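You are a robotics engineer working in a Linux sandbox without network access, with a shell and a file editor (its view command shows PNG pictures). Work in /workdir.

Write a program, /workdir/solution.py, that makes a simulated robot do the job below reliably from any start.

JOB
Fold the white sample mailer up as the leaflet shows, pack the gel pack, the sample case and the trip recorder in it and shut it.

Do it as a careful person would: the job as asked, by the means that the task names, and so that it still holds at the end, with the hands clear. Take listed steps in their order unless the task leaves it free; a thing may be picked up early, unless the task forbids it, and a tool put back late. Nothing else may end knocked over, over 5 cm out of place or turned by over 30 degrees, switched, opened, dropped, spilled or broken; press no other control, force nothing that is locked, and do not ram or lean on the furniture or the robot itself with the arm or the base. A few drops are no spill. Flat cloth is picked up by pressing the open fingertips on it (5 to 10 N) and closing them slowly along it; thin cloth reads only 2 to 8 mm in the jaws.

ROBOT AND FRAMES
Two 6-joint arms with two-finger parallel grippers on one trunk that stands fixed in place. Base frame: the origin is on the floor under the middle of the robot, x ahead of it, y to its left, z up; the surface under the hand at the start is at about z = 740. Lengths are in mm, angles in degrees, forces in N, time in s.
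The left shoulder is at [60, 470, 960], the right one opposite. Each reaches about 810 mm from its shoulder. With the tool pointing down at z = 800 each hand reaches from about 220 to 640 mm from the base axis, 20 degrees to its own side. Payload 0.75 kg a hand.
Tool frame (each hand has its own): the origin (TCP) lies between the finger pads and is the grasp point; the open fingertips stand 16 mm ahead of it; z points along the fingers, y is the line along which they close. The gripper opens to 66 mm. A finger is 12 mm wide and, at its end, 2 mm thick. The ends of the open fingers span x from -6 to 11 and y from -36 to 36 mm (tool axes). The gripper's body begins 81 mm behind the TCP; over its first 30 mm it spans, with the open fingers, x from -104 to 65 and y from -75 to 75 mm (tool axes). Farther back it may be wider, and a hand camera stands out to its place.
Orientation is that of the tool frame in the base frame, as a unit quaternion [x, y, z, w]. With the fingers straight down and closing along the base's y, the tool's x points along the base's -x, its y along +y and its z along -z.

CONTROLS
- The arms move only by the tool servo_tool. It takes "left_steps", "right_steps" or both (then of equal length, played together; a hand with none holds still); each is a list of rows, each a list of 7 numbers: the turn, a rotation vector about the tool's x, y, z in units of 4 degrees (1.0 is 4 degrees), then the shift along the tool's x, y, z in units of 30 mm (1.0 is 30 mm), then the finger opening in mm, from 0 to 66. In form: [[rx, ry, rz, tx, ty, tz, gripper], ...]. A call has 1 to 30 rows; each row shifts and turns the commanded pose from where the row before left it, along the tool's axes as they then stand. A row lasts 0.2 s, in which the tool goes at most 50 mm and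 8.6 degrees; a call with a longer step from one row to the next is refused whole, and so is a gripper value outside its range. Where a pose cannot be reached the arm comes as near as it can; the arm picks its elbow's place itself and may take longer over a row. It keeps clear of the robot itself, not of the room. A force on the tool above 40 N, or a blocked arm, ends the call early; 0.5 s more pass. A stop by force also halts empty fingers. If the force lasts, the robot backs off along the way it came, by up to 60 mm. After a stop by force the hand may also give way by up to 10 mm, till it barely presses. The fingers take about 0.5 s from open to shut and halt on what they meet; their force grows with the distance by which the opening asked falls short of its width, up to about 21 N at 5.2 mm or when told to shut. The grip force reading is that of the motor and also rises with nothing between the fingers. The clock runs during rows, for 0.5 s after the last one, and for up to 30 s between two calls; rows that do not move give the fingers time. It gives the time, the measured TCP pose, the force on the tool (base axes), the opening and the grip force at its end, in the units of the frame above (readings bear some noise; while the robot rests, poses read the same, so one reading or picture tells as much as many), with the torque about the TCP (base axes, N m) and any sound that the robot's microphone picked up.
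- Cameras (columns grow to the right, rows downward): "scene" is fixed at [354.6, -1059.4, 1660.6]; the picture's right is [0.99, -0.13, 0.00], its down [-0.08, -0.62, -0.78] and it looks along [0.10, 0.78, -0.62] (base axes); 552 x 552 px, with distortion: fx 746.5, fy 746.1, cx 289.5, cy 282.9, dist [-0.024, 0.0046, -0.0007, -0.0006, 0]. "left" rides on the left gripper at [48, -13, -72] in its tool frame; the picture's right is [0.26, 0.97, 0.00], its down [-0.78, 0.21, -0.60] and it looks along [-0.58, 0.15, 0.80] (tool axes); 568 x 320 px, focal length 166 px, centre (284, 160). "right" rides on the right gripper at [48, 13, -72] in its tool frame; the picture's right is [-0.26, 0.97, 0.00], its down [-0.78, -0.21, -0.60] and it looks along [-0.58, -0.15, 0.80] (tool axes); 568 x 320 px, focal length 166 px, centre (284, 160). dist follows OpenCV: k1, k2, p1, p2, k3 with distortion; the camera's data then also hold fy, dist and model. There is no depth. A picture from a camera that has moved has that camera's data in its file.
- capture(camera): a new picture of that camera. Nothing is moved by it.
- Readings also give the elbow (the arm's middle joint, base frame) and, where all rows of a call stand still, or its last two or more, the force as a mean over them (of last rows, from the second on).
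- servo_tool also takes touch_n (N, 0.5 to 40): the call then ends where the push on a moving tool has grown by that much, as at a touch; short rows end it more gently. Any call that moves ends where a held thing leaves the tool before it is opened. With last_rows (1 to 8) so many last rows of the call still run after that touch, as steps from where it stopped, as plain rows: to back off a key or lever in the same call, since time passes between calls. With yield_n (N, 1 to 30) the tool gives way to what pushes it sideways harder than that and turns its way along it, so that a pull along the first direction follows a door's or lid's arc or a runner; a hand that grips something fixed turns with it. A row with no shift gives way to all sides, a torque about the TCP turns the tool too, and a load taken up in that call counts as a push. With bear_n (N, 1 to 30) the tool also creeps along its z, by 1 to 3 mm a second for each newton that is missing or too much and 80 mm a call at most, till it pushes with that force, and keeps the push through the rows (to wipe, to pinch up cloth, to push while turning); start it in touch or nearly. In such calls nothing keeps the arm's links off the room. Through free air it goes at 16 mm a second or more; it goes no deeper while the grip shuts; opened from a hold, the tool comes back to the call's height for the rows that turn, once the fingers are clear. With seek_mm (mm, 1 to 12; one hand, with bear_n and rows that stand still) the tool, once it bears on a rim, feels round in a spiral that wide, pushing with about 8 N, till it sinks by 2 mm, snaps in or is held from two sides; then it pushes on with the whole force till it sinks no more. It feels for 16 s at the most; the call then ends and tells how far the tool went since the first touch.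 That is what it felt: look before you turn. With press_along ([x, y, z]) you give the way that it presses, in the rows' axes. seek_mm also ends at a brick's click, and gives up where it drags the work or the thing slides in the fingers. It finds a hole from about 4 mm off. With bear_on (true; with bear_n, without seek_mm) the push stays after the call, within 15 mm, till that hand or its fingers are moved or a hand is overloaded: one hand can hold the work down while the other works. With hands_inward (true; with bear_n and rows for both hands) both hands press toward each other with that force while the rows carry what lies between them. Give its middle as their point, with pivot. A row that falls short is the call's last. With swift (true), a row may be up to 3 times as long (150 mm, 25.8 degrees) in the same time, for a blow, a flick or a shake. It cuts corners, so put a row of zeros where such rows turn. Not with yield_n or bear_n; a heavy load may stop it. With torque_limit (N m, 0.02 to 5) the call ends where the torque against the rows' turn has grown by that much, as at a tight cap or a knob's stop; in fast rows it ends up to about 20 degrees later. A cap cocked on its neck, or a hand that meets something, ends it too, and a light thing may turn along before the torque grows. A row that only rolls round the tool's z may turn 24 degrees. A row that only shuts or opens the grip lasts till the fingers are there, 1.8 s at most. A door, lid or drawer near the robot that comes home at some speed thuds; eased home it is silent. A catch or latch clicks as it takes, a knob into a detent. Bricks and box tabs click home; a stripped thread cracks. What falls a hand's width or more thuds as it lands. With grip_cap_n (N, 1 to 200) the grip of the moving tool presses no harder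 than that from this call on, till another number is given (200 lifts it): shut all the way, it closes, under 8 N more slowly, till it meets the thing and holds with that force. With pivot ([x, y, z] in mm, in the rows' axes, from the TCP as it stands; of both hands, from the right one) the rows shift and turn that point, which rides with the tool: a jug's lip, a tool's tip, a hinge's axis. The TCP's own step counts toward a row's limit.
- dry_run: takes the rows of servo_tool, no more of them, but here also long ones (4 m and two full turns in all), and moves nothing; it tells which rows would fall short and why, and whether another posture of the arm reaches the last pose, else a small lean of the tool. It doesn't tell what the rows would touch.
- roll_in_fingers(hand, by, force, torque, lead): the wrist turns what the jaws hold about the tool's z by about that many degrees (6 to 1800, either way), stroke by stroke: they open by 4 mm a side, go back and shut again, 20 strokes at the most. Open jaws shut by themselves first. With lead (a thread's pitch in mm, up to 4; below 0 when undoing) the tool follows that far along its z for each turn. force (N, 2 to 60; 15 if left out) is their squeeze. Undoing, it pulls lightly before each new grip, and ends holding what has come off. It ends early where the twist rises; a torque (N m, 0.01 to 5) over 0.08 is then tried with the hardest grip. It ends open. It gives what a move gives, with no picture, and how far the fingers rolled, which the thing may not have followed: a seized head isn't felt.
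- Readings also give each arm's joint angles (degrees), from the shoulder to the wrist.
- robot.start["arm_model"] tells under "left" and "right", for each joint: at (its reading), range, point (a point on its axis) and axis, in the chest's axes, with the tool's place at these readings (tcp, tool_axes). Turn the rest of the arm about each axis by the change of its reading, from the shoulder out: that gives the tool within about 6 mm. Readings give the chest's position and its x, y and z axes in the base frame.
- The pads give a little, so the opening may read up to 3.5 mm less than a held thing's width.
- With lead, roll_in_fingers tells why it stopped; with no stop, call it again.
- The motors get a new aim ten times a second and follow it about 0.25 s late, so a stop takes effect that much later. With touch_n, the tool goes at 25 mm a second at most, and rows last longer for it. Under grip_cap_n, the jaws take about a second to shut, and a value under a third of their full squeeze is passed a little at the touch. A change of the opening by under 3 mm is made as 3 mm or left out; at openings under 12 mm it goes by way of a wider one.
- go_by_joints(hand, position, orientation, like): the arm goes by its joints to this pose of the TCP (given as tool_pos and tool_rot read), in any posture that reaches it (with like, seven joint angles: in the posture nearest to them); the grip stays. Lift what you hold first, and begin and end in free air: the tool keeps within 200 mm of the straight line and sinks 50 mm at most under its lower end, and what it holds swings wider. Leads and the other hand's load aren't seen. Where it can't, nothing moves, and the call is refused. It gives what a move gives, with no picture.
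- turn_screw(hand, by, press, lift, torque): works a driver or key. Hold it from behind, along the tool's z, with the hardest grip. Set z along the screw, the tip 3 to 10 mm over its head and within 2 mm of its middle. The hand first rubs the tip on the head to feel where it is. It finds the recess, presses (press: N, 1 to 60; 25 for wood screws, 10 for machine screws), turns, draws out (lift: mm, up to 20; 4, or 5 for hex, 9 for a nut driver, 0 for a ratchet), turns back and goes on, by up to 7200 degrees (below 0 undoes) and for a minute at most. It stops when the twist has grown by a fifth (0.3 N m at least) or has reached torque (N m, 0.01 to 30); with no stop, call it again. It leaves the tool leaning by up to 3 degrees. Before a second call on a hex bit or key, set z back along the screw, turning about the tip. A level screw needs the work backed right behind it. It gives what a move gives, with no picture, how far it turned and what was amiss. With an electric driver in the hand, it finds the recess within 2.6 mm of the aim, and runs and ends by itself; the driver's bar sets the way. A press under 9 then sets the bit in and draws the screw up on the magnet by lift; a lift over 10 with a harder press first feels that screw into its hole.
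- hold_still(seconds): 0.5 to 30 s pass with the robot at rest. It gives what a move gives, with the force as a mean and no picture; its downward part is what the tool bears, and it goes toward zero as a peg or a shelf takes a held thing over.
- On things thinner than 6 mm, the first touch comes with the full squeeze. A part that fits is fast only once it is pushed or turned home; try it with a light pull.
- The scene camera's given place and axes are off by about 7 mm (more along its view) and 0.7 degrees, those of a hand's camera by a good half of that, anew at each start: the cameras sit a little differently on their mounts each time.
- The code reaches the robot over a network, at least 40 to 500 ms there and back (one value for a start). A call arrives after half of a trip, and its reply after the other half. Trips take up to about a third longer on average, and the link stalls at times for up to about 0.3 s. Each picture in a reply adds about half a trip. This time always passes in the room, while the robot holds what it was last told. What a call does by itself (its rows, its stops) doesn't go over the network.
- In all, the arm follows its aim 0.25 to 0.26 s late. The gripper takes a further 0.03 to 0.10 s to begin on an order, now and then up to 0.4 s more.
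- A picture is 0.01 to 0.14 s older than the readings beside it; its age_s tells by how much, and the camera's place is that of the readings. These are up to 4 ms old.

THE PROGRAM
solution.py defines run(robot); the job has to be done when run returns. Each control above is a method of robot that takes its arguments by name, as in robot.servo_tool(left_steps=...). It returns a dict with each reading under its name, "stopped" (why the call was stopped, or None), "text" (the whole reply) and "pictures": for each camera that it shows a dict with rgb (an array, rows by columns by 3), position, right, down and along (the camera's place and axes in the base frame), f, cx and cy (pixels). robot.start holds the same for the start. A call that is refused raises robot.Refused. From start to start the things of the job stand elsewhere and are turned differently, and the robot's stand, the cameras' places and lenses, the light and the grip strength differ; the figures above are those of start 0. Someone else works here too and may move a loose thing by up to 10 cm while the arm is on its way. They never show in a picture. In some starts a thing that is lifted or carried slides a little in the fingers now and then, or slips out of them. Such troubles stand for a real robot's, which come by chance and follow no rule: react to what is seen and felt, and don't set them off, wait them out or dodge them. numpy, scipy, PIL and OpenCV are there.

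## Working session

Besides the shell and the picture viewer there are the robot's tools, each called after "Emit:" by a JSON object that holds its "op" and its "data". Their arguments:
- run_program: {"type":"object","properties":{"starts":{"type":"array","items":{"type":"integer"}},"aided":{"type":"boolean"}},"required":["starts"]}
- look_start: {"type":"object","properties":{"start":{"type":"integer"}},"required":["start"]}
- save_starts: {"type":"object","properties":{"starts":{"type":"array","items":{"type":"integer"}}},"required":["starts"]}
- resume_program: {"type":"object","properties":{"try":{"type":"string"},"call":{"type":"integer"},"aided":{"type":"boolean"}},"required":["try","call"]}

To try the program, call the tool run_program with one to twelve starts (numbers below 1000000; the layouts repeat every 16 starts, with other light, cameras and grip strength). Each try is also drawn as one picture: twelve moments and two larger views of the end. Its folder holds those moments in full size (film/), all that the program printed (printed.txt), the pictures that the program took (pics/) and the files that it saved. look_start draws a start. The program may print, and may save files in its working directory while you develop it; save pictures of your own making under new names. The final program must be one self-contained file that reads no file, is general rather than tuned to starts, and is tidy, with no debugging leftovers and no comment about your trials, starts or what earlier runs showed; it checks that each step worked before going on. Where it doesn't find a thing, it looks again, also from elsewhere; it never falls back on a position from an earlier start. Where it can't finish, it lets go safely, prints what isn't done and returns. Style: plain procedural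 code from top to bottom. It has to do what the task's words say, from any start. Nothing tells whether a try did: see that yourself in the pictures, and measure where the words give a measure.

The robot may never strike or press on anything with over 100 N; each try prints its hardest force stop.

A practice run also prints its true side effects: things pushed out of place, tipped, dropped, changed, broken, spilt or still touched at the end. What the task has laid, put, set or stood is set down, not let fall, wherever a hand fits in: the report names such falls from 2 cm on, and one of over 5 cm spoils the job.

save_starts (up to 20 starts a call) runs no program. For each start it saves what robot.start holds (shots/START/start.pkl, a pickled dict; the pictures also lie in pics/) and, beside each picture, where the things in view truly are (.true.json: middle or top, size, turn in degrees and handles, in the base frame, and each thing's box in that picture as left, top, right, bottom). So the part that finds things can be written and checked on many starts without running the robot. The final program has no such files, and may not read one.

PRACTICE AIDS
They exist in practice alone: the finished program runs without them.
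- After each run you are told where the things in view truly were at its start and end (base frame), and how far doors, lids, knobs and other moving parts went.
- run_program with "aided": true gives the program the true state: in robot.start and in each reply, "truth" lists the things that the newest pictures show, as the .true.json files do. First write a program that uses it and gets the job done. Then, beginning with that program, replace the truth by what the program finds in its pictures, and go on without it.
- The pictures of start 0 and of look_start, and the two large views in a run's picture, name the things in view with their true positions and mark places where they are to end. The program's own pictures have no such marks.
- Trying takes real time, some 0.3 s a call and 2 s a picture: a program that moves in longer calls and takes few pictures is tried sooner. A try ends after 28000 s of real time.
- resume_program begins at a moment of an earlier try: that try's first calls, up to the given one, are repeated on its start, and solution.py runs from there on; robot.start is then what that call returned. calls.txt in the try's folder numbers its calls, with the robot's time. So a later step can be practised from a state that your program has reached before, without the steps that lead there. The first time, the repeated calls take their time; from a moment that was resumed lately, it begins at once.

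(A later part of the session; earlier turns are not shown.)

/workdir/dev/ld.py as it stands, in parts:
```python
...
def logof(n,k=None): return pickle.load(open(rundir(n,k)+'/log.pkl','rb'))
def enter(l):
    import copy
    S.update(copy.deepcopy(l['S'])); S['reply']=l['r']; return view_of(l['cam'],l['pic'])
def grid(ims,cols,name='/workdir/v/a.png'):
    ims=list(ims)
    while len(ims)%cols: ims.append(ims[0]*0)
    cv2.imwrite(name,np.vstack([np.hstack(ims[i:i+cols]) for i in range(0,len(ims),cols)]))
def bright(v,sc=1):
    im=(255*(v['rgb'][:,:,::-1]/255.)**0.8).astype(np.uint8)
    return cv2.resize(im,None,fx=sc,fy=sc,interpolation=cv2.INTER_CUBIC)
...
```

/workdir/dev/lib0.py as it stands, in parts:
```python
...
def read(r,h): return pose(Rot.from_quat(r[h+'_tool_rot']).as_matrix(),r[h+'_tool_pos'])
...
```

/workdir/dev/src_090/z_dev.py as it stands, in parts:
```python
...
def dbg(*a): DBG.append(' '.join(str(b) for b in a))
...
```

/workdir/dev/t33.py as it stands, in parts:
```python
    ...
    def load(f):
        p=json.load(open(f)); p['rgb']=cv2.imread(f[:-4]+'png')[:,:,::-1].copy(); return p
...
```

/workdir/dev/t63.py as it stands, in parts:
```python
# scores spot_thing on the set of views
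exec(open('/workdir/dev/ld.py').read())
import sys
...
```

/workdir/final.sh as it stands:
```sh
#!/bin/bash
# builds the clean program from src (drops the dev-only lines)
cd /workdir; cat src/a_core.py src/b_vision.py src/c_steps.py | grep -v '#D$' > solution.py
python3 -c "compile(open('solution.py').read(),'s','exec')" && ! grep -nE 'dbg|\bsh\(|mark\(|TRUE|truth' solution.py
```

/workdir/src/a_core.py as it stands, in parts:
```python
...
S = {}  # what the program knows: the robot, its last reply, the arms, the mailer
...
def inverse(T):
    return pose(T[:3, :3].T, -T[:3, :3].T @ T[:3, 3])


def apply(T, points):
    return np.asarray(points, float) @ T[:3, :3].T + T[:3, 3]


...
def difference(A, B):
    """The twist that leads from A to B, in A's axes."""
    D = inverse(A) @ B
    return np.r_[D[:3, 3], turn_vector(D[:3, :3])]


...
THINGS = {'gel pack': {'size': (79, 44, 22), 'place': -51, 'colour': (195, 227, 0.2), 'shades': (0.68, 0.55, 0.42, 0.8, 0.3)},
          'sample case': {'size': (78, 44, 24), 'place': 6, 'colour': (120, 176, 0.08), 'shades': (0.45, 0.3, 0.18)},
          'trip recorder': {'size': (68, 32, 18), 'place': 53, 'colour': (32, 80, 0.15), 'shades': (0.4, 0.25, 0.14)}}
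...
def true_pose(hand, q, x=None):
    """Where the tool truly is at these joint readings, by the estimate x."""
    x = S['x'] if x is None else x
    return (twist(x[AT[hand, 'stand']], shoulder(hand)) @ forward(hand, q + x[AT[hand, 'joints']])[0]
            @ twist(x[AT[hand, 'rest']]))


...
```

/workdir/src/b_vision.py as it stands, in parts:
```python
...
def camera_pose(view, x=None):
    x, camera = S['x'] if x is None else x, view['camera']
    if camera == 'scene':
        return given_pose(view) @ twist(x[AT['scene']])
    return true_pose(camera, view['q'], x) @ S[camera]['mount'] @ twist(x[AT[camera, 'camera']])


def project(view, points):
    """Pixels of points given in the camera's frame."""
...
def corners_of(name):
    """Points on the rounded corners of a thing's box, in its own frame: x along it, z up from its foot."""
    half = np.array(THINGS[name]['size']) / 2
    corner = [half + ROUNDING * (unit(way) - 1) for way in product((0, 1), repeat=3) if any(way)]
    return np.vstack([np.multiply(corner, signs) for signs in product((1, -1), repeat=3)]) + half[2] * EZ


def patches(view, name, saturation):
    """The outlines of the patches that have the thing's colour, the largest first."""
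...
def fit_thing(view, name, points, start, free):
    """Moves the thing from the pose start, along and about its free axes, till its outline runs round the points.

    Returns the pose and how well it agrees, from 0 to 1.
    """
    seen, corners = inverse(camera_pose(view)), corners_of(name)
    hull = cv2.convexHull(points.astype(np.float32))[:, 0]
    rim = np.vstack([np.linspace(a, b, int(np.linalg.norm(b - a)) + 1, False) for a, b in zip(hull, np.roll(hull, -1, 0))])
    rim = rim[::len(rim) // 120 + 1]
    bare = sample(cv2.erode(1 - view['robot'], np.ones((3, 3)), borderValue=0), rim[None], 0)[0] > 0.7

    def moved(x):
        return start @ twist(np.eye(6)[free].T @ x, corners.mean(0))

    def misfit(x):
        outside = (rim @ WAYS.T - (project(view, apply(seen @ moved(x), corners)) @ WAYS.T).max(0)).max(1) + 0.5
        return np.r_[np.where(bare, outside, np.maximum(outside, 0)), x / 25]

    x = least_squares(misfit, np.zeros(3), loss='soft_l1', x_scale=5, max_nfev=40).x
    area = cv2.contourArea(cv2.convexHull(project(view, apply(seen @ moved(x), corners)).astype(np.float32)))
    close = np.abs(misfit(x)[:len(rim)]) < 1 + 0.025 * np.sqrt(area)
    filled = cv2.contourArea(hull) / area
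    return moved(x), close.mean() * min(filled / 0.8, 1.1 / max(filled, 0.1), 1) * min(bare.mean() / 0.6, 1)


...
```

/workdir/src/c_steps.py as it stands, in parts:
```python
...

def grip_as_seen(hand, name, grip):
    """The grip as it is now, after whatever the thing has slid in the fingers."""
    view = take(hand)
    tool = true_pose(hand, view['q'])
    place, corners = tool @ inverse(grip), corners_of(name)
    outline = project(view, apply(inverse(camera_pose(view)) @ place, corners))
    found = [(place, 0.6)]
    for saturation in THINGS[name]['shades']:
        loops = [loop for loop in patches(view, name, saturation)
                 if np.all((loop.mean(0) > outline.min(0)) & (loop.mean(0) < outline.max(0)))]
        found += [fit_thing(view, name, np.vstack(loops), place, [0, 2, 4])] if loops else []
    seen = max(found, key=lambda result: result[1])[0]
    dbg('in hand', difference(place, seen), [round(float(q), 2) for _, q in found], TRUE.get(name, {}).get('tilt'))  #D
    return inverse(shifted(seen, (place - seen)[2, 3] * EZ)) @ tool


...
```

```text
truly, at the start (base frame, mm): white sample mailer middle [291.0, 32.0, 741.0], turned -57.0 degrees; gel pack middle [429.0, 337.0, 751.0], turned -124.0 degrees; white sample mailer inside top [292.0, 33.0, 743.0], turned -57.0 degrees; sample case middle [580.0, -257.0, 752.0], turned -26.0 degrees; trip recorder middle [245.0, -246.0, 749.0], turned -13.0 degrees; white sample mailer right front ear middle [284.0, -107.0, 741.0], turned to -0.0 degrees (shut 90.0, open 0.0); white sample mailer right side middle [352.0, -64.0, 741.0], turned to 0.0 degrees (shut 90.0, open 0.0); white sample mailer right back ear middle [417.0, -22.0, 741.0], turned to 0.0 degrees (shut 90.0, open 0.0); white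 sample mailer left side middle [230.0, 127.0, 741.0], turned to 0.0 degrees (shut 90.0, open 0.0); white sample mailer front wall middle [225.0, -10.0, 741.0], turned to -0.0 degrees (shut 90.0, open 0.0); white sample mailer left back ear middle [295.0, 169.0, 741.0], turned to 0.0 degrees (shut 90.0, open 0.0); white sample mailer wall top middle [204.0, -24.0, 741.0], turned to -0.0 degrees (shut 90.0, open 0.0); white sample mailer back wall middle [357.0, 74.0, 741.0], turned to -0.0 degrees (shut 90.0, open 0.0); white sample mailer inner wall middle [183.0, -37.0, 741.0], turned to -0.0 degrees (shut 90.0, open 0.0); white sample mailer left front ear middle [162.0, 84.0, 741.0], turned to -0.0 degrees (shut 90.0, open 0.0); white sample mailer left lid wing middle [365.0, 201.0, 741.0], turned to 0.0 degrees (shut 90.0, open 0.0)
truly, at the end (base frame, mm): white sample mailer middle [429.0, -45.0, 741.0], turned -1.0 degrees; gel pack middle [378.0, -36.0, 754.0], turned 178.0 degrees; white sample mailer inside top [429.0, -43.0, 743.0], turned -1.0 degrees; sample case middle [423.0, -39.0, 755.0], turned 178.0 degrees; trip recorder middle [480.0, -37.0, 752.0], turned 177.0 degrees; white sample mailer left front ear middle [364.0, -98.0, 763.0], turned to 89.5 degrees (shut 90.0, open 0.0); white sample mailer wall top middle [428.0, -98.0, 785.0], turned to 84.6 degrees (shut 90.0, open 0.0); white sample mailer front wall middle [428.0, -102.0, 763.0], turned to 89.3 degrees (shut 90.0, open 0.0); white sample mailer inner wall middle [428.0, -94.0, 764.0], turned to 94.4 degrees (shut 90.0, open 0.0); white sample mailer lid flap middle [428.0, -90.0, 761.0], turned to 83.1 degrees (shut 90.0, open 0.0)
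truly, parts that move: white sample mailer right front ear turns from 90 (shut) to 0 (open) degrees: -0 at the start, -37.5 to 146.9 on the way, 89.5 at the end; white sample mailer right side turns from 90 (shut) to 0 (open) degrees: 0 at the start, 0 to 148.8 on the way, 89.8 at the end; white sample mailer right back ear turns from 90 (shut) to 0 (open) degrees: 0 at the start, -37.4 to 146.5 on the way, 89.3 at the end; white sample mailer left side turns from 90 (shut) to 0 (open) degrees: 0 at the start, -0.1 to 145.9 on the way, 89.9 at the end; white sample mailer front wall turns from 90 (shut) to 0 (open) degrees: -0 at the start, -0.1 to 91.8 on the way, 89.3 at the end; white sample mailer left back ear turns from 90 (shut) to 0 (open) degrees: 0 at the start, -27.4 to 146.1 on the way, 89.3 at the end; white sample mailer wall top turns from 90 (shut) to 0 (open) degrees: -0 at the start, -0.2 to 98.1 on the way, 84.6 at the end; white sample mailer back wall turns from 90 (shut) to 0 (open) degrees: -0 at the start, -1.5 to 90.6 on the way, 87.3 at the end
261 HEARD 'click, click' squeeze_inner_wall<roll_front<attempt
The mailer is folded, packed and shut.
cal:20 clear:71 laid:97 sides:148 ears:208 front:239 down:254 rolled:274 open:294 flap:340 gel:361 sample:382 trip:402 shut:444

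start 187: the program ran to its end; ended at 1213 s after 459 calls; force stops 0; side effects: none; picture: runs/092_start187/film.png
truly, at the start (base frame, mm): white sample mailer middle [428.0, 15.0, 741.0], turned -10.0 degrees; gel pack middle [493.0, 303.0, 751.0], turned 84.0 degrees; white sample mailer inside top [429.0, 17.0, 743.0], turned -10.0 degrees; sample case middle [618.0, -248.0, 752.0], turned -77.0 degrees; trip recorder middle [455.0, -215.0, 749.0], turned -50.0 degrees; white sample mailer left back ear middle [330.0, 110.0, 741.0], turned to 0.0 degrees (shut 90.0, open 0.0); white sample mailer left side middle [317.0, 34.0, 741.0], turned to 0.0 degrees (shut 90.0, open 0.0); white sample mailer inner wall middle [407.0, -111.0, 741.0], turned to 0.0 degrees (shut 90.0, open 0.0); white sample mailer wall top middle [411.0, -87.0, 741.0], turned to -0.0 degrees (shut 90.0, open 0.0); white sample mailer left front ear middle [304.0, -45.0, 741.0], turned to -0.0 degrees (shut 90.0, open 0.0); white sample mailer front wall middle [415.0, -62.0, 741.0], turned to -0.0 degrees (shut 90.0, open 0.0); white sample mailer left lid wing middle [353.0, 184.0, 741.0], turned to 0.0 degrees (shut 90.0, open 0.0); white sample mailer back wall middle [441.0, 92.0, 741.0], turned to -0.0 degrees (shut 90.0, open 0.0); white sample mailer lid middle [453.0, 164.0, 741.0], turned to -0.0 degrees (shut 90.0, open 0.0); white sample mailer right front ear middle [526.0, -83.0, 741.0], turned to -0.0 degrees (shut 90.0, open 0.0); white sample mailer lid flap middle [465.0, 232.0, 741.0], turned to 0.0 degrees (shut 90.0, open 0.0)
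truly, at the end (base frame, mm): white sample mailer middle [431.0, -43.0, 741.0], turned 1.0 degrees; gel pack middle [379.0, -37.0, 754.0], turned 0.0 degrees; white sample mailer inside top [431.0, -41.0, 743.0], turned 1.0 degrees; sample case middle [426.0, -38.0, 755.0], turned -179.0 degrees; trip recorder middle [480.0, -35.0, 752.0], turned 179.0 degrees; white sample mailer wall top middle [432.0, -97.0, 785.0], turned to 88.5 degrees (shut 90.0, open 0.0); white sample mailer front wall middle [432.0, -100.0, 763.0], turned to 89.3 degrees (shut 90.0, open 0.0); white sample mailer inner wall middle [432.0, -93.0, 764.0], turned to 90.6 degrees (shut 90.0, open 0.0)
truly, parts that move: white sample mailer left back ear turns from 90 (shut) to 0 (open) degrees: 0 at the start, -32.8 to 146.5 on the way, 89.4 at the end; white sample mailer left side turns from 90 (shut) to 0 (open) degrees: 0 at the start, -0.1 to 147.7 on the way, 89.9 at the end; white sample mailer inner wall turns from 90 (shut) to 0 (open) degrees: 0 at the start, 0 to 109.9 on the way, 90.6 at the end; white sample mailer wall top turns from 90 (shut) to 0 (open) degrees: -0 at the start, -0.2 to 98.5 on the way, 88.5 at the end; white sample mailer left front ear turns from 90 (shut) to 0 (open) degrees: -0 at the start, -32.8 to 146.5 on the way, 89.5 at the end; white sample mailer front wall turns from 90 (shut) to 0 (open) degrees: -0 at the start, -0.1 to 92 on the way, 89.3 at the end; white sample mailer left lid wing turns from 90 (shut) to 0 (open) degrees: 0 at the start, -1.2 to 145.8 on the way, 87.5 at the end; white sample mailer back wall turns from 90 (shut) to 0 (open) degrees: -0 at the start, -1.4 to 90.7 on the way, 87.3 at the end
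274 HEARD 'click, click' squeeze_inner_wall<roll_front<attempt
The mailer is folded, packed and shut.
cal:19 clear:72 laid:98 sides:157 ears:217 front:248 down:263 rolled:287 open:307 flap:353 gel:374 sample:395 trip:415 shut:457

start 188: the program ran to its end; ended at 1217 s after 475 calls; force stops 0; side effects: none; picture: runs/092_start188/film.png
truly, at the start (base frame, mm): white sample mailer middle [429.0, 19.0, 741.0], turned 108.0 degrees; gel pack middle [340.0, 306.0, 751.0], turned 76.0 degrees; white sample mailer inside top [427.0, 19.0, 743.0], turned 108.0 degrees; sample case middle [416.0, -293.0, 752.0], turned -110.0 degrees; trip recorder middle [593.0, -223.0, 749.0], turned 85.0 degrees; white sample mailer right back ear middle [320.0, 102.0, 741.0], turned to 0.0 degrees (shut 90.0, open 0.0); white sample mailer right side middle [393.0, 127.0, 741.0], turned to 0.0 degrees (shut 90.0, open 0.0); white sample mailer right lid wing middle [251.0, 69.0, 741.0], turned to 0.0 degrees (shut 90.0, open 0.0); white sample mailer back wall middle [354.0, -5.0, 741.0], turned to -0.0 degrees (shut 90.0, open 0.0); white sample mailer right front ear middle [470.0, 151.0, 741.0], turned to -0.0 degrees (shut 90.0, open 0.0); white sample mailer left back ear middle [390.0, -112.0, 741.0], turned to 0.0 degrees (shut 90.0, open 0.0); white sample mailer left lid wing middle [314.0, -126.0, 741.0], turned to 0.0 degrees (shut 90.0, open 0.0); white sample mailer lid middle [285.0, -28.0, 741.0], turned to -0.0 degrees (shut 90.0, open 0.0); white sample mailer left side middle [464.0, -89.0, 741.0], turned to 0.0 degrees (shut 90.0, open 0.0); white sample mailer front wall middle [503.0, 43.0, 741.0], turned to -0.0 degrees (shut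 90.0, open 0.0); white sample mailer lid flap middle [220.0, -49.0, 741.0], turned to 0.0 degrees (shut 90.0, open 0.0)
truly, at the end (base frame, mm): white sample mailer middle [423.0, -49.0, 741.0], turned -1.0 degrees; gel pack middle [370.0, -42.0, 754.0], turned -3.0 degrees; white sample mailer inside top [423.0, -47.0, 743.0], turned -1.0 degrees; sample case middle [416.0, -41.0, 755.0], turned 177.0 degrees; trip recorder middle [472.0, -43.0, 752.0], turned -4.0 degrees; white sample mailer wall top middle [422.0, -103.0, 785.0], turned to 89.7 degrees (shut 90.0, open 0.0); white sample mailer front wall middle [422.0, -106.0, 763.0], turned to 89.3 degrees (shut 90.0, open 0.0); white sample mailer inner wall middle [422.0, -99.0, 763.0], turned to 89.4 degrees (shut 90.0, open 0.0)
truly, parts that move: white sample mailer right back ear turns from 90 (shut) to 0 (open) degrees: 0 at the start, -30.6 to 145.2 on the way, 89.4 at the end; white sample mailer right side turns from 90 (shut) to 0 (open) degrees: 0 at the start, -0.1 to 147.2 on the way, 89.8 at the end; white sample mailer right lid wing turns from 90 (shut) to 0 (open) degrees: 0 at the start, 0 to 147.8 on the way, 87.5 at the end; white sample mailer back wall turns from 90 (shut) to 0 (open) degrees: -0 at the start, -2.5 to 90.7 on the way, 87.3 at the end; white sample mailer right front ear turns from 90 (shut) to 0 (open) degrees: -0 at the start, -30.7 to 146.5 on the way, 89.5 at the end; white sample mailer left back ear turns from 90 (shut) to 0 (open) degrees: 0 at the start, -29.7 to 145.8 on the way, 89.3 at the end; white sample mailer left lid wing turns from 90 (shut) to 0 (open) degrees: 0 at the start, -0.9 to 145.8 on the way, 87.5 at the end; white sample mailer lid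 turns from 90 (shut) to 0 (open) degrees: -0 at the start, -5.1 to 96.5 on the way, 96.4 at the end
272 HEARD 'click, click' squeeze_inner_wall<roll_front<attempt
363 STOP stopped in row 5 (left hand): the held thing left the tool; the commanded pose is now the  move<pack<attempt
The mailer is folded, packed and shut.
cal:19 clear:72 laid:114 sides:159 ears:219 front:250 down:265 rolled:285 open:305 flap:351 gel:390 sample:411 trip:431 shut:473
```

```bash
cd /workdir && cp dev/final_090.py solution.py; echo 184; awk '/MARK sample/,/MARK trip/' runs/092_start184/dbg.txt | cut -c1-170; echo 188; awk '/MARK flap/,/MARK gel/' runs/092_start188/dbg.txt | cut -c1-170; echo 182;  awk '/MARK gel/,/MARK sample/' runs/092_start182/dbg.txt | cut -c1-170
```

```text
184
MARK sample 383 t=1042
385 spot right trip recorder q1.00 both 1.00 0.00 (array([ 483. , -442.3]), 88, '') ([478.0, -443.0, 749.0], 90.0, 0)
387 survey r err 4.8 0.0 -0.1 beR 82/85 sL 85/89
389 spot right trip recorder q1.00 both 1.00 0.15 (array([ 481.5, -443.1]), 88, '') ([478.0, -443.0, 749.0], 90.0, 0)
390 down r w -0.0 0.0 7.0 | at -0.2 0.9 7.1 | F 0 0 -1 g0.1 | 413 -42 1 t0 
391 picked 31.0 r w -0.0 0.0 7.0 | at 0.8 0.1 7.1 | F 0 0 0 g33.6 | 413 -42 1 t0 
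in hand [-4.6  0.  16.8 -0.  23.8  0. ] [0.6, 0.69, 0.7, 0.73] 1
TROUBLE the right hand does not reach [470. -33. 793.]
402 put r w 58.6 -402.6 7.0 | at 58.5 -401.2 7.2 | F -6 0 3 g33.6 | 413 -42 1 t0 
407 spot right trip recorder q0.97 both 0.97 0.00 (array([ 485.2, -440.6]), 92, '') ([480.0, -441.0, 749.0], 89.0, 0)
409 survey r err 4.9 0.0 -0.0 beR 82/85 sL 85/89
411 spot right trip recorder q0.97 both 0.97 0.15 (array([ 484.2, -440.7]), 88, '') ([480.0, -441.0, 749.0], 89.0, 0)
412 down r w -0.0 0.0 7.0 | at 2.7 -0.9 5.8 | F 1 -4 -1 g0.2 | 413 -42 1 t0 
413 picked 31.0 r w -0.0 0.0 7.0 | at 2.5 -1.9 5.5 | F 0 -1 0 g32.8 | 413 -42 1 t0 
in hand [-4.7  0.  16.3 -0.   5.8  0. ] [0.6, 0.69, 0.67, 0.74] 1
421 put r w 53.0 6.9 10.4 | at 55.2 6.8 9.2 | F -13 -14 2 g33.1 | 413 -41 1 t0 
424 spot right trip recorder q1.00 both 1.00 0.00 (array([472.2, -29.2]), 87, '') ([470.0, -30.0, 752.0], 268.0, 0)
MARK trip 425 t=1137
188
MARK flap 351 t=948
354 spot left gel pack q0.98 both 0.98 0.00 (array([376.3, 442.8]), 92, '') ([380.0, 441.0, 751.0], 270.0, 0)
356 survey l err -1.0 3.6 0.8 beR 82/85 wR 75/87
359 spot left gel pack q1.00 both 1.00 0.22 (array([379.3, 442.8]), 89, '') ([380.0, 441.0, 751.0], 270.0, 0)
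360 down l w 0.0 0.0 9.0 | at -1.4 2.3 7.9 | F 0 4 0 g0.1 | 419 -46 -1 t0 top=90.9
361 picked 43.0 l w 0.0 0.0 9.0 | at -1.6 1.9 8.2 | F 0 3 0 g33.2 | 419 -46 -1 t0 
363 STOP stopped in row 5 (left hand): the held thing left the tool; the commanded pose is now the  move<pack<attempt
368 spot left gel pack q0.32 both 0.32 0.00 None ([387.0, 442.0, 751.0], -63.0, 0)
371 spot left gel pack q0.99 both 0.99 0.00 (array([383.3, 443.1]), 118, '') ([387.0, 442.0, 751.0], -63.0, 0)
373 survey l err -1.4 3.7 0.6 beR 82/85 wR 75/87
376 spot left gel pack q1.00 both 1.00 0.25 (array([386.4, 443.5]), 117, '') ([387.0, 442.0, 751.0], -63.0, 0)
377 down l w 0.0 0.0 9.0 | at -1.9 0.5 7.8 | F -3 -4 -2 g0.0 | 419 -46 -1 t0 
378 picked 43.0 l w 0.0 0.0 9.0 | at -2.4 1.0 8.0 | F -2 -3 0 g33.3 | 419 -46 -1 t0 
in hand [ 2.4  0.  -2.2  0.   0.9 -0. ] [0.6, 0.97, 0.75, 0.82, 0.97, 0.61] 1
386 put l w -51.0 8.0 11.9 | at -50.5 8.6 12.1 | F 0 0 5 g32.5 | 419 -46 -1 t0 
389 spot left gel pack q0.93 both 0.93 0.00 (array([365.8, -40.5]), 91, '') ([366.0, -40.0, 754.0], 89.0, 0)
MARK gel 390 t=1036
182
MARK gel 378 t=1009
381 spot right sample case q1.00 both 1.00 0.00 (array([ 376. , -444.3]), 90, '') ([374.0, -448.0, 752.0], 89.0, 0)
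383 survey r err 2.8 4.0 0.8 wR 82/87 beR 83/85 beL 83/86
385 spot right sample case q1.00 both 1.00 0.18 (array([ 376.5, -444.6]), 89, '') ([374.0, -448.0, 752.0], 89.0, 0)
386 down r w -0.0 0.0 11.0 | at 2.4 1.1 9.2 | F 0 -1 -3 g0.0 | 415 -46 1 t0 
387 picked 43.2 r w -0.0 0.0 11.0 | at 2.2 1.1 9.4 | F 0 0 0 g32.5 | 415 -46 1 t0 
388 STOP stopped in row 5 (right hand): the held thing left the tool; the commanded pose is now the pick<take_up<pack
393 spot right sample case q1.00 both 1.00 0.00 (array([ 377.8, -448.2]), 93, '') ([376.0, -452.0, 752.0], 93.0, 0)
   miss right [ 1.1 -1.2  8.7  0.   1.4  0.2]
395 survey r err 2.6 4.2 0.7 wR 82/87 beR 83/85 beL 83/86
397 spot right sample case q1.00 both 1.00 0.17 (array([ 378.7, -449.4]), 93, '') ([376.0, -452.0, 752.0], 93.0, 0)
398 down r w -0.0 0.0 11.0 | at 2.1 1.0 10.1 | F -1 2 -2 g0.1 | 415 -46 1 t0 
399 picked 43.2 r w -0.0 0.0 11.0 | at 2.0 0.9 10.4 | F 0 3 1 g33.4 | 415 -46 1 t0 
in hand [ 0.3  0.  -2.5 -0.  -3.1 -0. ] [0.6, 0.83, 0.84, 0.84] 1
407 put r w 6.0 5.7 14.0 | at 7.4 7.0 18.1 | F -7 -9 6 g32.2 | 415 -46 1 t0 
410 spot right sample case q1.00 both 1.00 0.00 (array([423.3, -37.3]), 89, '') ([422.0, -41.0, 755.0], 270.0, 0)
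MARK sample 411 t=1077
```

```bash
cd /workdir && cat > dev/t70.py <<'EOF'
import re,glob,sys,numpy as np
for n in sys.argv[1:]:
    rows=[]
    for f in sorted(glob.glob('/workdir/runs/%s_start*/dbg.txt'%n)):
        for l in open(f):
            m=re.match(r'in hand \[(.*?)\] \[(.*?)\] (\S+)',l)
            if m: rows.append((f[-16:-8],np.array(m[1].split(),float),eval('['+m[2]+']'),m[3]))
    print(n,len(rows))
    for f,d,q,t in rows:
        if abs(d[4])>6 or abs(d[2])>6 or abs(d[0])>7 or (t!='None' and float(t)>5) or max(q)<.75: print('  ',f,d[[0,2,4]],q,t)
EOF
python3 dev/t70.py 079 091 092
cat > dev/t71.py <<'EOF'
exec(open('/workdir/dev/ld.py').read())
ims=[]
for l in logof(92,184):
    if 'grip_as_seen' in l['tag'] and l['n']>380:
        v=enter(l); im=bright(v,2)
        for s,c in zip(THINGS['trip recorder']['shades'],((0,0,255),(255,0,255),(0,0,0))):
            cv2.drawContours(im,[(x*2)[:,None] for x in patches(v,'trip recorder',s)],-1,c,1)
        im[cv2.resize(v['robot'],None,fx=2,fy=2)>0,2]=90
        ims.append(im[40:500,330:830])
grid(ims,2)
EOF
python3 dev/t71.py
```

```text
079 72
   start100 [ 1.3 -3.1 -0.9] [0.6, 0.73, 0.74, 0.74] 1
   start100 [-0.3 -1.4  2.7] [0.6, 0.69, 0.69, 0.59] 1
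   start101 [ 0.8 -2.7  0. ] [0.6, 0.7, 0.7, 0.63] 1
   start112 [ 1.8 -0.7 -2.5] [0.6, 0.72, 0.72, 0.37, 0.71] 1
   start112 [-0.2  5.6 -4. ] [0.6, 0.68, 0.69, 0.7] 1
   start130 [ -4.  -10.9  15.8] [0.6, 0.81, 0.97, 0.79, 0.81, 0.49] 1
   start130 [ 0.1 -2.3 -0.3] [0.6, 0.74, 0.74, 0.74] 0
   start130 [ 0.1 -1.2 -0.3] [0.6, 0.66, 0.66, 0.66] 1
   start131 [ 0.3 -0.9 -2.1] [0.6, 0.65, 0.67, 0.62] 1
   start133 [-1.1 -2.5 -0.2] [0.6, 0.69, 0.67, 0.68] 1
   start136 [ 1.7  2.3 -4.5] [0.6, 0.65, 0.65, 0.64] 1
   start138 [ 1.8 -3.9 -1.7] [0.6, 0.73, 0.67, 0.2, 0.74] 1
   start138 [ 4.1 -6.1 -0.9] [0.6, 1.0, 0.8, 0.55, 0.99, 0.55] 1
   start139 [-2.1 -3.   0.1] [0.6, 0.68, 0.71, 0.7] 1
   start140 [ 5.5 -8.  -2. ] [0.6, 1.0, 1.0, 0.6, 1.0, 0.48] 1
   start143 [ 2.8  2.5 -8.8] [0.6, 0.8, 0.81, 0.89, 0.79, 0.5] 1
   start143 [-2.  -3.   0.6] [0.6, 0.67, 0.66, 0.68] 1
091 24
   start159 [-0.3 -6.8  0.9] [0.6, 1.0, 1.0, 1.0] 1
   start172 [ 1.5 -7.6  0.2] [0.6, 1.0, 1.0, 1.0] 0
   start173 [ 3.1 -7.1 -1.5] [0.6, 0.84, 0.85, 0.52, 0.85, 0.38] 0
   start174 [ 1.5 -8.8 -1. ] [0.6, 0.89, 0.92, 0.9, 0.85, 0.49] 1
   start175 [ 0.8 -7.1  0.2] [0.6, 1.0, 1.0, 1.0] 1
092 73
   start159 [-2.6  1.1  3.3] [0.6, 0.67, 0.69, 0.68] 1
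   start178 [-1.9  4.5 -1. ] [0.6, 0.68, 0.69, 0.59] 0
   start179 [-2.5  1.9  1.3] [0.6, 0.71, 0.73, 0.51] 1
   start180 [  4.8   7.3 -18.3] [0.6, 0.84, 0.84, 0.85, 0.83, 0.87] 1
   start180 [-0.3  7.1 -5.6] [0.6, 0.71, 0.72, 0.65] 1
   start181 [  1.  -11.1   3.1] [0.6, 1.0, 1.0, 0.74, 0.97, 0.47] 3
   start181 [-0.7  2.3 -1.1] [0.6, 0.71, 0.72, 0.73] 1
   start183 [ 2.6 -7.2  0.7] [0.6, 1.0, 1.0, 1.0, 1.0, 0.76] 3
   start183 [-1.9  1.3  1.1] [0.6, 0.64, 0.67, 0.63] 1
   start184 [-4.6 16.8 23.8] [0.6, 0.69, 0.7, 0.73] 1
   start184 [-4.7 16.3  5.8] [0.6, 0.69, 0.67, 0.74] 1
   start185 [  3.4   0.6 -11.1] [0.6, 0.53, 0.6, 0.45, 0.52, 0.34] 1
   start185 [-5.1  3.2  2.9] [0.6, 0.71, 0.74, 0.73] 0
   start187 [  0.7   7.8 -14.7] [0.6, 0.86, 0.85, 0.86, 0.86, 0.88] 1
   start188 [-2.6 -1.1 -1.3] [0.6, 0.71, 0.7, 0.71] 3
```

View /workdir/v/a.png

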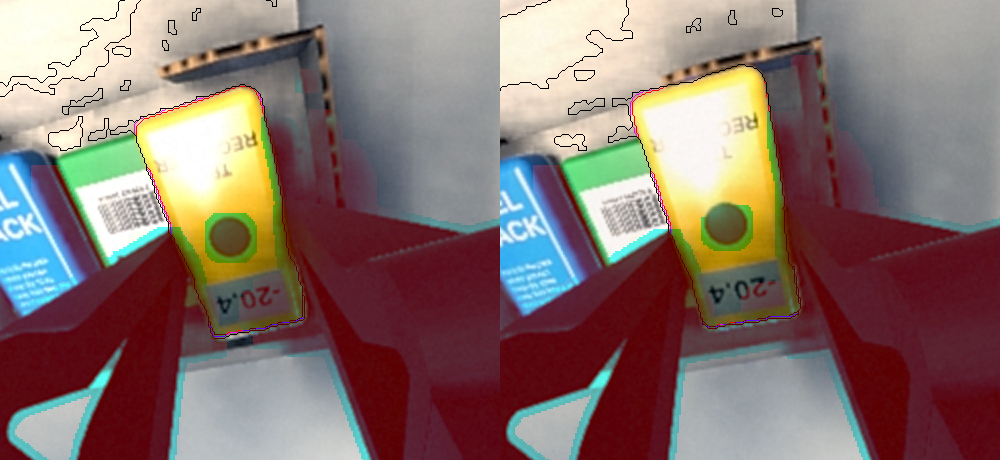

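```bash
cd /workdir && cat > dev/t72.py <<'EOF'
# collects in-hand views
exec(open('/workdir/dev/ld.py').read())
out=[]
for n in (78,79,86,91,92):
  for d in sorted(glob.glob('/workdir/runs/%03d_start*'%n)):
    for l in pickle.load(open(d+'/log.pkl','rb')):
        if 'grip_as_seen' not in l['tag'] or not l['truth']: continue
        v=enter(l); h=l['cam']
        if not S[h].get('taken'): continue
        name,T=S[h]['taken']; t={t['name']:t for t in l['truth']}.get(name)
        if t is None: continue
        grip=inverse(S['things'][name])@T; tool=true_pose(h,v['q']); place=tool@inverse(grip)
        w={key:v[key] for key in ('f','cx','cy','camera','rgb')}; w.update(robot=v['robot'].astype(np.uint8),pose=camera_pose(v),place=place,name=name,t=t,id=(d[14:],l['n']),tool=tool,gap=l['r'][h+'_finger_gap'])
        out.append(w)
pickle.dump(out,open('/workdir/dev/inhand.pkl','wb')); print(len(out))
E=np.array([apply(inverse(w['place']),w['t']['centre'])-corners_of(w['name']).mean(0) for w in out]); tl=np.array([w['t']['tilt'] for w in out]); nt=np.array([np.degrees(np.arccos(w['place'][2,2])) for w in out])
print('true - nominal: pct',np.percentile(E,[1,10,50,90,99],axis=0).T); print('tilt',np.percentile(tl,[50,90,99,100]),'nominal tilt',np.percentile(nt,[50,90,100]))
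for w,e in zip(out,E):
    if abs(e[0])>7 or w['t']['tilt']>3 or abs(e[2])>6: print(w['id'],w['name'],e,w['t']['tilt'])
EOF
python3 dev/t72.py
```

```text
241
true - nominal: pct [[-9.9 -4.6 -0.   4.   6.3]
 [-8.1 -4.4  0.8  5.4  8.4]
 [-5.  -1.9  0.4  2.4  3.7]]
tilt [1.  1.  2.6 3. ] nominal tilt [0.6 0.8 1.3]
('078_start129', 407) sample case [-7.5 -0.1 -0.7] 1
('078_start132', 65) sample case [-7.2 -3.  -3.3] 1
('078_start135', 411) sample case [-8.9  4.6 -1.6] 1
('078_start135', 431) trip recorder [-10.6   5.4  -0.3] 1
('079_start9', 33) trip recorder [-8.   4.3 -1.1] 0
('079_start9', 52) gel pack [-7.   0.1 -0.4] 1
('092_start181', 364) gel pack [ 0.4  2.8 -8.1] 3
('092_start183', 384) sample case [-8.2  2.9  0.9] 0
('092_start183', 404) trip recorder [-7.4  3.   0.3] 1
('092_start185', 30) trip recorder [-12.4   1.5   0.2] 0
('092_start185', 72) sample case [-11.8   1.6  -3.3] 1
('092_start188', 384) gel pack [ 7.5  0.4 -1.2] 1
```

```bash
cd /workdir && sed -i 's/x = least_squares(misfit, np.zeros(3), loss/x = least_squares(misfit, np.zeros(len(free)), loss/' src/b_vision.py && cat > dev/t73.py <<'EOF'
exec(open('/workdir/dev/ld.py').read())
def camera_pose(view,x=None): return view['pose']
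D=pickle.load(open('/workdir/dev/inhand.pkl','rb'))
def fit(w,free,bare_all=False):
    v=dict(w,robot=w['robot'].astype(np.float32)); name,place=w['name'],w['place']; corners=corners_of(name)
    outline=project(v,apply(inverse(v['pose'])@place,corners)); found=[(place,0.6)]
    for saturation in THINGS[name]['shades']:
        loops=[loop for loop in patches(v,name,saturation) if np.all((loop.mean(0)>outline.min(0))&(loop.mean(0)<outline.max(0)))]
        found+=[fit_thing(v,name,np.vstack(loops),place,free)] if loops else []
    seen,q=max(found,key=lambda r:r[1])
    c=corners.mean(0); return np.r_[apply(inverse(place)@seen,c)-c,difference(place,seen)[4],q]
E=np.array([apply(inverse(w['place']),w['t']['centre'])-corners_of(w['name']).mean(0) for w in D])
for free in ([0,2,4],[0,2],[0,1,2],[0]):
    F=np.array([fit(w,free) for w in D])
    print(free,'x',np.percentile(F[:,0],[0,5,50,95,100]),'z',np.percentile(F[:,2],[0,5,50,95,100]),'pitch',np.percentile(F[:,3],[0,5,50,95,100]),'q',np.percentile(F[:,4],[5,25,50])*100,'rms x err %.2f'%np.sqrt(np.mean((F[:,0]-E[:,0])**2)),'max %.1f'%abs(F[:,0]-E[:,0]).max())
print('no fit: rms %.2f'%np.sqrt(np.mean(E[:,0]**2)))
EOF
python3 dev/t73.py
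```

```text
[0, 2, 4] x [-5.4 -3.4  0.1  2.9  4.9] z [-11.1  -4.4   0.8   4.8  16.3] pitch [-18.3  -2.9   0.    3.3  23.8] q [69.1 83.3 99. ] rms x err 3.11 max 10.8
[0, 2] x [-5.5 -3.3  0.   2.9  4.9] z [-11.6  -4.2   0.7   4.2  18.3] pitch [0. 0. 0. 0. 0.] q [68.9 82.8 98.5] rms x err 3.10 max 10.6
[0, 1, 2] x [-5.3 -3.2  0.   2.9  4.2] z [-11.8  -4.3   0.7   4.8  28.9] pitch [0. 0. 0. 0. 0.] q [68.9 82.6 99.1] rms x err 3.13 max 10.6
[0] x [-5.1 -3.3 -0.1  2.5  4. ] z [-0. -0. -0.  0.  0.] pitch [0. 0. 0. 0. 0.] q [67.6 79.  90.9] rms x err 3.07 max 10.7
no fit: rms 3.43
```

```bash
cd /workdir && sed -i 's/fit_thing(view, name, np.vstack(loops), place, \[0, 2, 4\])/fit_thing(view, name, np.vstack(loops), place, [0, 2])/' src/c_steps.py && grep -n "np.vstack(loops), place" src/c_steps.py; grep -h -E "STOP|TROUBLE" runs/0{66,70,78,79,86,91,92}_start*/dbg.txt | sed -E 's/^[0-9]+ //; s/stopped in row [0-9]+//; s/; the commanded pose is now the?//' | cut -c1-150 | sort | uniq -c | sort -rn; grep -H -E "STOP" runs/0{66,70,78,79,86,91,92}_start*/dbg.txt | grep -E "pack|aside" | cut -c1-60
```

```text
951:        found += [fit_thing(view, name, np.vstack(loops), place, [0, 2])] if loops else []
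      4 STOP  (right hand): the held thing left the tool squeeze_inner_wall<roll_front<attempt
      4 STOP  (left hand): the force on the tool passed its limit at 40 N (the readings get_behind_lid<lower_lid<shut
      3 STOP  (right hand): the held thing left the tool pick<pack<attempt
      2 TROUBLE the right wing does not stay folded
      2 STOP  (right hand): the held thing left the tool lower_lid<shut<attempt
      2 STOP  (left hand): the held thing left the tool  move<pack<attempt
      2 STOP  (left hand): the force on the tool passed its limit at 40 N (the reading slide_stroke<lay_blank<attempt
      1 TROUBLE the right hand does not reach [470. -33. 793.]
      1 TROUBLE the right hand does not reach [434. -29. 761.]
      1 TROUBLE the lid does not stay shut
      1 TROUBLE the left hand does not reach [489.  65. 780.]
      1 TROUBLE the left hand does not reach [487.  62. 780.]
      1 TROUBLE the left hand does not reach [484.  59. 780.]
      1 TROUBLE the front wall does not stay rolled
      1 TROUBLE the front wall does not curl over
      1 STOP  (right hand): the held thing left the tool pick<take_up<pack
      1 STOP  (right hand): the force on the tool passed its limit at 42 N (the reading squeeze_inner_wall<roll_front<attempt
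      1 STOP  (right hand): the force on the tool passed its limit at 41 N (the reading curl_front<roll_front<attempt
      1 STOP  (right hand): the force on the tool passed its limit at 40 N (the reading squeeze_inner_wall<roll_front<attempt
      1 STOP  (right hand): the force on the tool passed its limit at 40 N (the reading curl_front<roll_front<attempt
      1 STOP  (left hand): the held thing left the tool  pick<set_aside<clear_table
      1 STOP  (left hand): the force on the tool passed its limit at 40 N (the readings push_lid<lower_lid<shut
runs/070_start102/dbg.txt:448 STOP stopped in row 5 (right h
runs/070_start116/dbg.txt:448 STOP stopped in row 5 (right h
runs/078_start135/dbg.txt:51 STOP stopped in row 5 (left han
runs/079_start131/dbg.txt:373 STOP stopped in row 5 (right h
runs/079_start138/dbg.txt:384 STOP stopped in row 4 (left ha
runs/092_start182/dbg.txt:388 STOP stopped in row 5 (right h
runs/092_start188/dbg.txt:363 STOP stopped in row 5 (left ha
```

```bash
cd /workdir && grep -H -E "STOP.*slide_stroke" runs/0*_start*/dbg.txt | cut -c1-70; for f in $(grep -l -E "STOP.*slide_stroke" runs/07*_start*/dbg.txt runs/08*_start*/dbg.txt); do grep -B2 -A3 "STOP.*slide_stroke" $f | cut -c1-230; done; grep -H -E "STOP.*(get_behind|curl_front|squeeze|push_lid)" runs/0{66,70,78,79,86,91,92}_start*/dbg.txt | grep force | cut -c1-40
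```

```text
runs/061_start7/dbg.txt:77 STOP stopped in row 18 (left hand): the for
runs/066_start7/dbg.txt:77 STOP stopped in row 17 (left hand): the for
runs/070_start103/dbg.txt:82 STOP stopped in row 18 (left hand): the f
MARK clear 76 t=185
78 survey l err -0.9 1.8 -0.0 
82 STOP stopped in row 18 (left hand): the force on the tool passed its limit at 40 N (the reading slide_stroke<lay_blank<attempt
stroke [26.7 25.9  0. ] -43 [array([104., 160.]), array([-113.,    0.])] [array([320.9,  96.4, 492.4, 151.5]), array([ 441.2, -144.8,  362.6,  -84.8])] ([465.0, -27.0, 742.0], 44.0, 0)
86 survey l err -1.1 0.6 -0.2 
stroke [11.3 -0.7  0. ] -45 [array([ 45., 219.]), array([-113.,    0.])] [array([342.2, 157.1, 530.6, 159.1]), array([ 382.9, -109.9,  324.9,  -15.8])] ([454.0, -44.0, 741.0], -3.0, 0)
runs/078_start112/dbg.txt:408 STOP stopp
runs/078_start129/dbg.txt:439 STOP stopp
runs/078_start132/dbg.txt:494 STOP stopp
runs/078_start132/dbg.txt:495 STOP stopp
runs/078_start134/dbg.txt:452 STOP stopp
runs/078_start143/dbg.txt:263 STOP stopp
runs/078_start143/dbg.txt:268 STOP stopp
runs/078_start143/dbg.txt:319 STOP stopp
runs/078_start143/dbg.txt:320 STOP stopp
```

View /workdir/runs/092_start159/film.png

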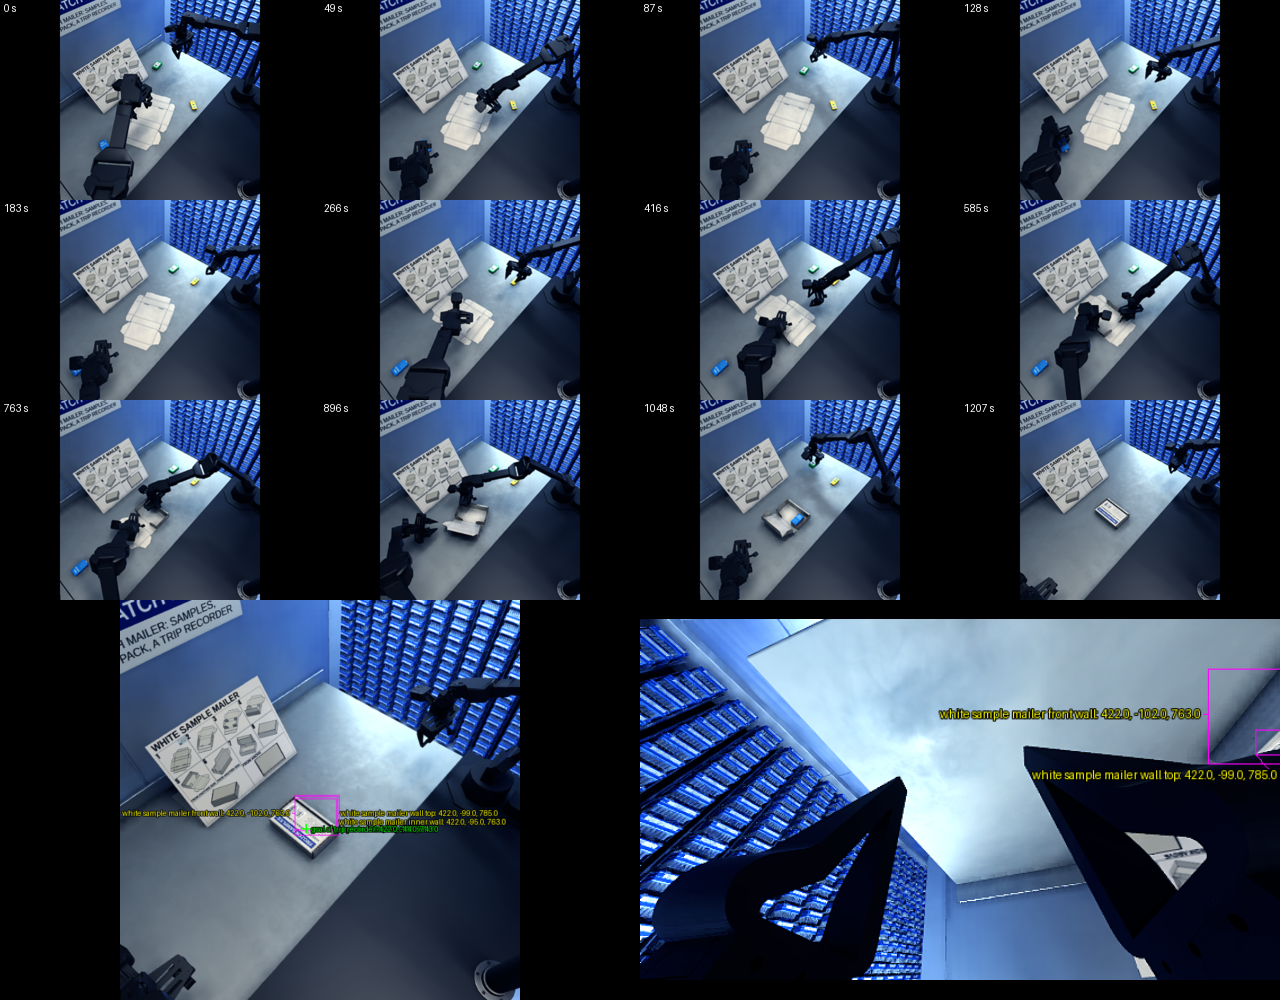

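```bash
cd /workdir && ./final.sh && python3 dev/unused.py; cp solution.py dev/final_093.py; rm -rf dev/src_093; cp -r src dev/src_093; md5sum solution.py; diff dev/final_090.py solution.py
```

```text
unused top run 1979
undefined []
max line 132
10e7ee42cbae878d74a4f159ccc995a9  solution.py
8a9
> from itertools import product
819a821
> ROUNDING = 4
823,826c825,828
<     """The corners of a thing's box, a little cut, in its own frame: x along it, z up from its foot."""
<     length, width, height = THINGS[name]['size']
<     return np.array([(sx * (length / 2 - cut), sy * (width / 2 - 2 + cut), z)
<                      for sx in (1, -1) for sy in (1, -1) for cut in (0, 2) for z in (1, height - 0.5)])
---
>     """Points on the rounded corners of a thing's box, in its own frame: x along it, z up from its foot."""
>     half = np.array(THINGS[name]['size']) / 2
>     corner = [half + ROUNDING * (unit(way) - 1) for way in product((0, 1), repeat=3) if any(way)]
>     return np.vstack([np.multiply(corner, signs) for signs in product((1, -1), repeat=3)]) + half[2] * EZ
838a841,875
> def groups_of(view, name, saturation, within):
>     """For each patch of the thing's colour over the table, its rim and those of the patches within so many mm."""
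>     loops, groups = patches(view, name, saturation), {}
>     for loop in loops[:12]:
>         middle = loop.mean(0)
>         (x, y, _), depth = under_pixel(view, middle, 15)
>         if 170 < x < 820 and abs(y) < 560:
>             near = [i for i, o in enumerate(loops) if np.linalg.norm(o.mean(0) - middle) < within * view['f'] / depth]
>             groups[tuple(near)] = np.vstack([loops[i] for i in near])
>     return list(groups.values())
> 
> 
> def widened(view, points, share):
>     """Adds to a patch's rim that of what joins it and is tinted like it, against the table, by at least that share."""
>     tint = np.log(cv2.GaussianBlur(view['rgb'].astype(np.float32), (0, 0), 0.6) + 25)
>     tint -= tint.mean(2, keepdims=True)
>     around = cv2.fillConvexPoly(np.ones(tint.shape[:2], np.uint8), cv2.convexHull(points), 0)
>     far = cv2.distanceTransform(around, cv2.DIST_L2, 3) / max(np.ptp(points, axis=0))
>     table = np.median(tint[(far > min(0.3, far.max() / 2)) & (far < 0.5)], 0)
>     own = np.median(tint[points[:, 1], points[:, 0]], 0) - table
>     mask = ((tint - table) @ own > share * own @ own) & (far < 0.45) & (view['robot'] == 0)
>     loops = cv2.findContours(mask.astype(np.uint8), cv2.RETR_EXTERNAL, cv2.CHAIN_APPROX_NONE)[0]
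>     return np.vstack([points] + [loop[:, 0] for loop in loops if not around[loop[:, 0, 1], loop[:, 0, 0]].all()])
> 
> 
> def outlines(view, name):
>     """Lists of point sets that may be the thing's outline. Glare pales its colour, so later lists take in paler parts."""
>     shades = THINGS[name]['shades']
>     for saturation in shades:
>         yield groups_of(view, name, saturation, 75)
>     yield groups_of(view, name, shades[0], 1)
>     for share in (0.25, 0.07):
>         yield [widened(view, points, share) for points in groups_of(view, name, shades[0], 75)]
> 
> 
857c894
<     x = least_squares(misfit, np.zeros(3), loss='soft_l1', x_scale=5, max_nfev=40).x
---
>     x = least_squares(misfit, np.zeros(len(free)), loss='soft_l1', x_scale=5, max_nfev=40).x
865,868c902
<     """The thing's pose on the table, if the view shows it lying flat; or on a long edge, where that fits clearly better.
< 
<     Glare pales its colour, so paler shades are tried too.
<     """
---
>     """The thing's pose on the table, if the view shows it lying flat; or on a long edge, where that fits clearly better."""
871,884c905,911
<     for saturation in THINGS[name]['shades']:
<         loops, tried = patches(view, name, saturation), []
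<         for loop in loops[:12]:
<             middle = loop.mean(0)
<             (x, y, _), depth = under_pixel(view, middle, 15)
<             near = [i for i, o in enumerate(loops) if np.linalg.norm(o.mean(0) - middle) < 75 * view['f'] / depth]
<             if 170 < x < 820 and abs(y) < 560 and near not in tried:
<                 tried.append(near)
<                 for yaw in (0, 60, 120):
<                     points, flat = np.vstack([loops[i] for i in near]), pose(turn(EZ, yaw), [x, y, TABLE])
<                     found.append(fit_thing(view, name, points, flat, [0, 1, 5]))
<                     if or_on_edge:
<                         place, agreement = fit_thing(view, name, points, flat @ rolled, [0, 2, 4])
<                         found.append((place, agreement - 0.07))
---
>     for groups in outlines(view, name):
>         for points, yaw in product(groups, (0, 60, 120)):
>             flat = pose(turn(EZ, yaw), under_pixel(view, points.mean(0), 15)[0] - 15 * EZ)
>             found.append(fit_thing(view, name, points, flat, [0, 1, 5]))
>             if or_on_edge:
>                 place, agreement = fit_thing(view, name, points, flat @ rolled, [0, 2, 4])
>                 found.append((place, agreement - 0.07))
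1651c1678
<             return park(other)
---
>             return
1796c1823
<         found += [fit_thing(view, name, np.vstack(loops), place, [0, 2, 4])] if loops else []
---
>         found += [fit_thing(view, name, np.vstack(loops), place, [0, 2])] if loops else []
1947a1975,1978
> def stand_back():
>     travel({hand: viewing(hand, np.array([310, SIDE[hand] * 480, TABLE]), 180, 10) for hand in HANDS})
> 
> 
1967,1968c1998,2000
<         with suppress(Trouble, robot.Refused):
<             free_hands()
---
>     with suppress(Trouble, robot.Refused):
>         free_hands()
>         stand_back()
```

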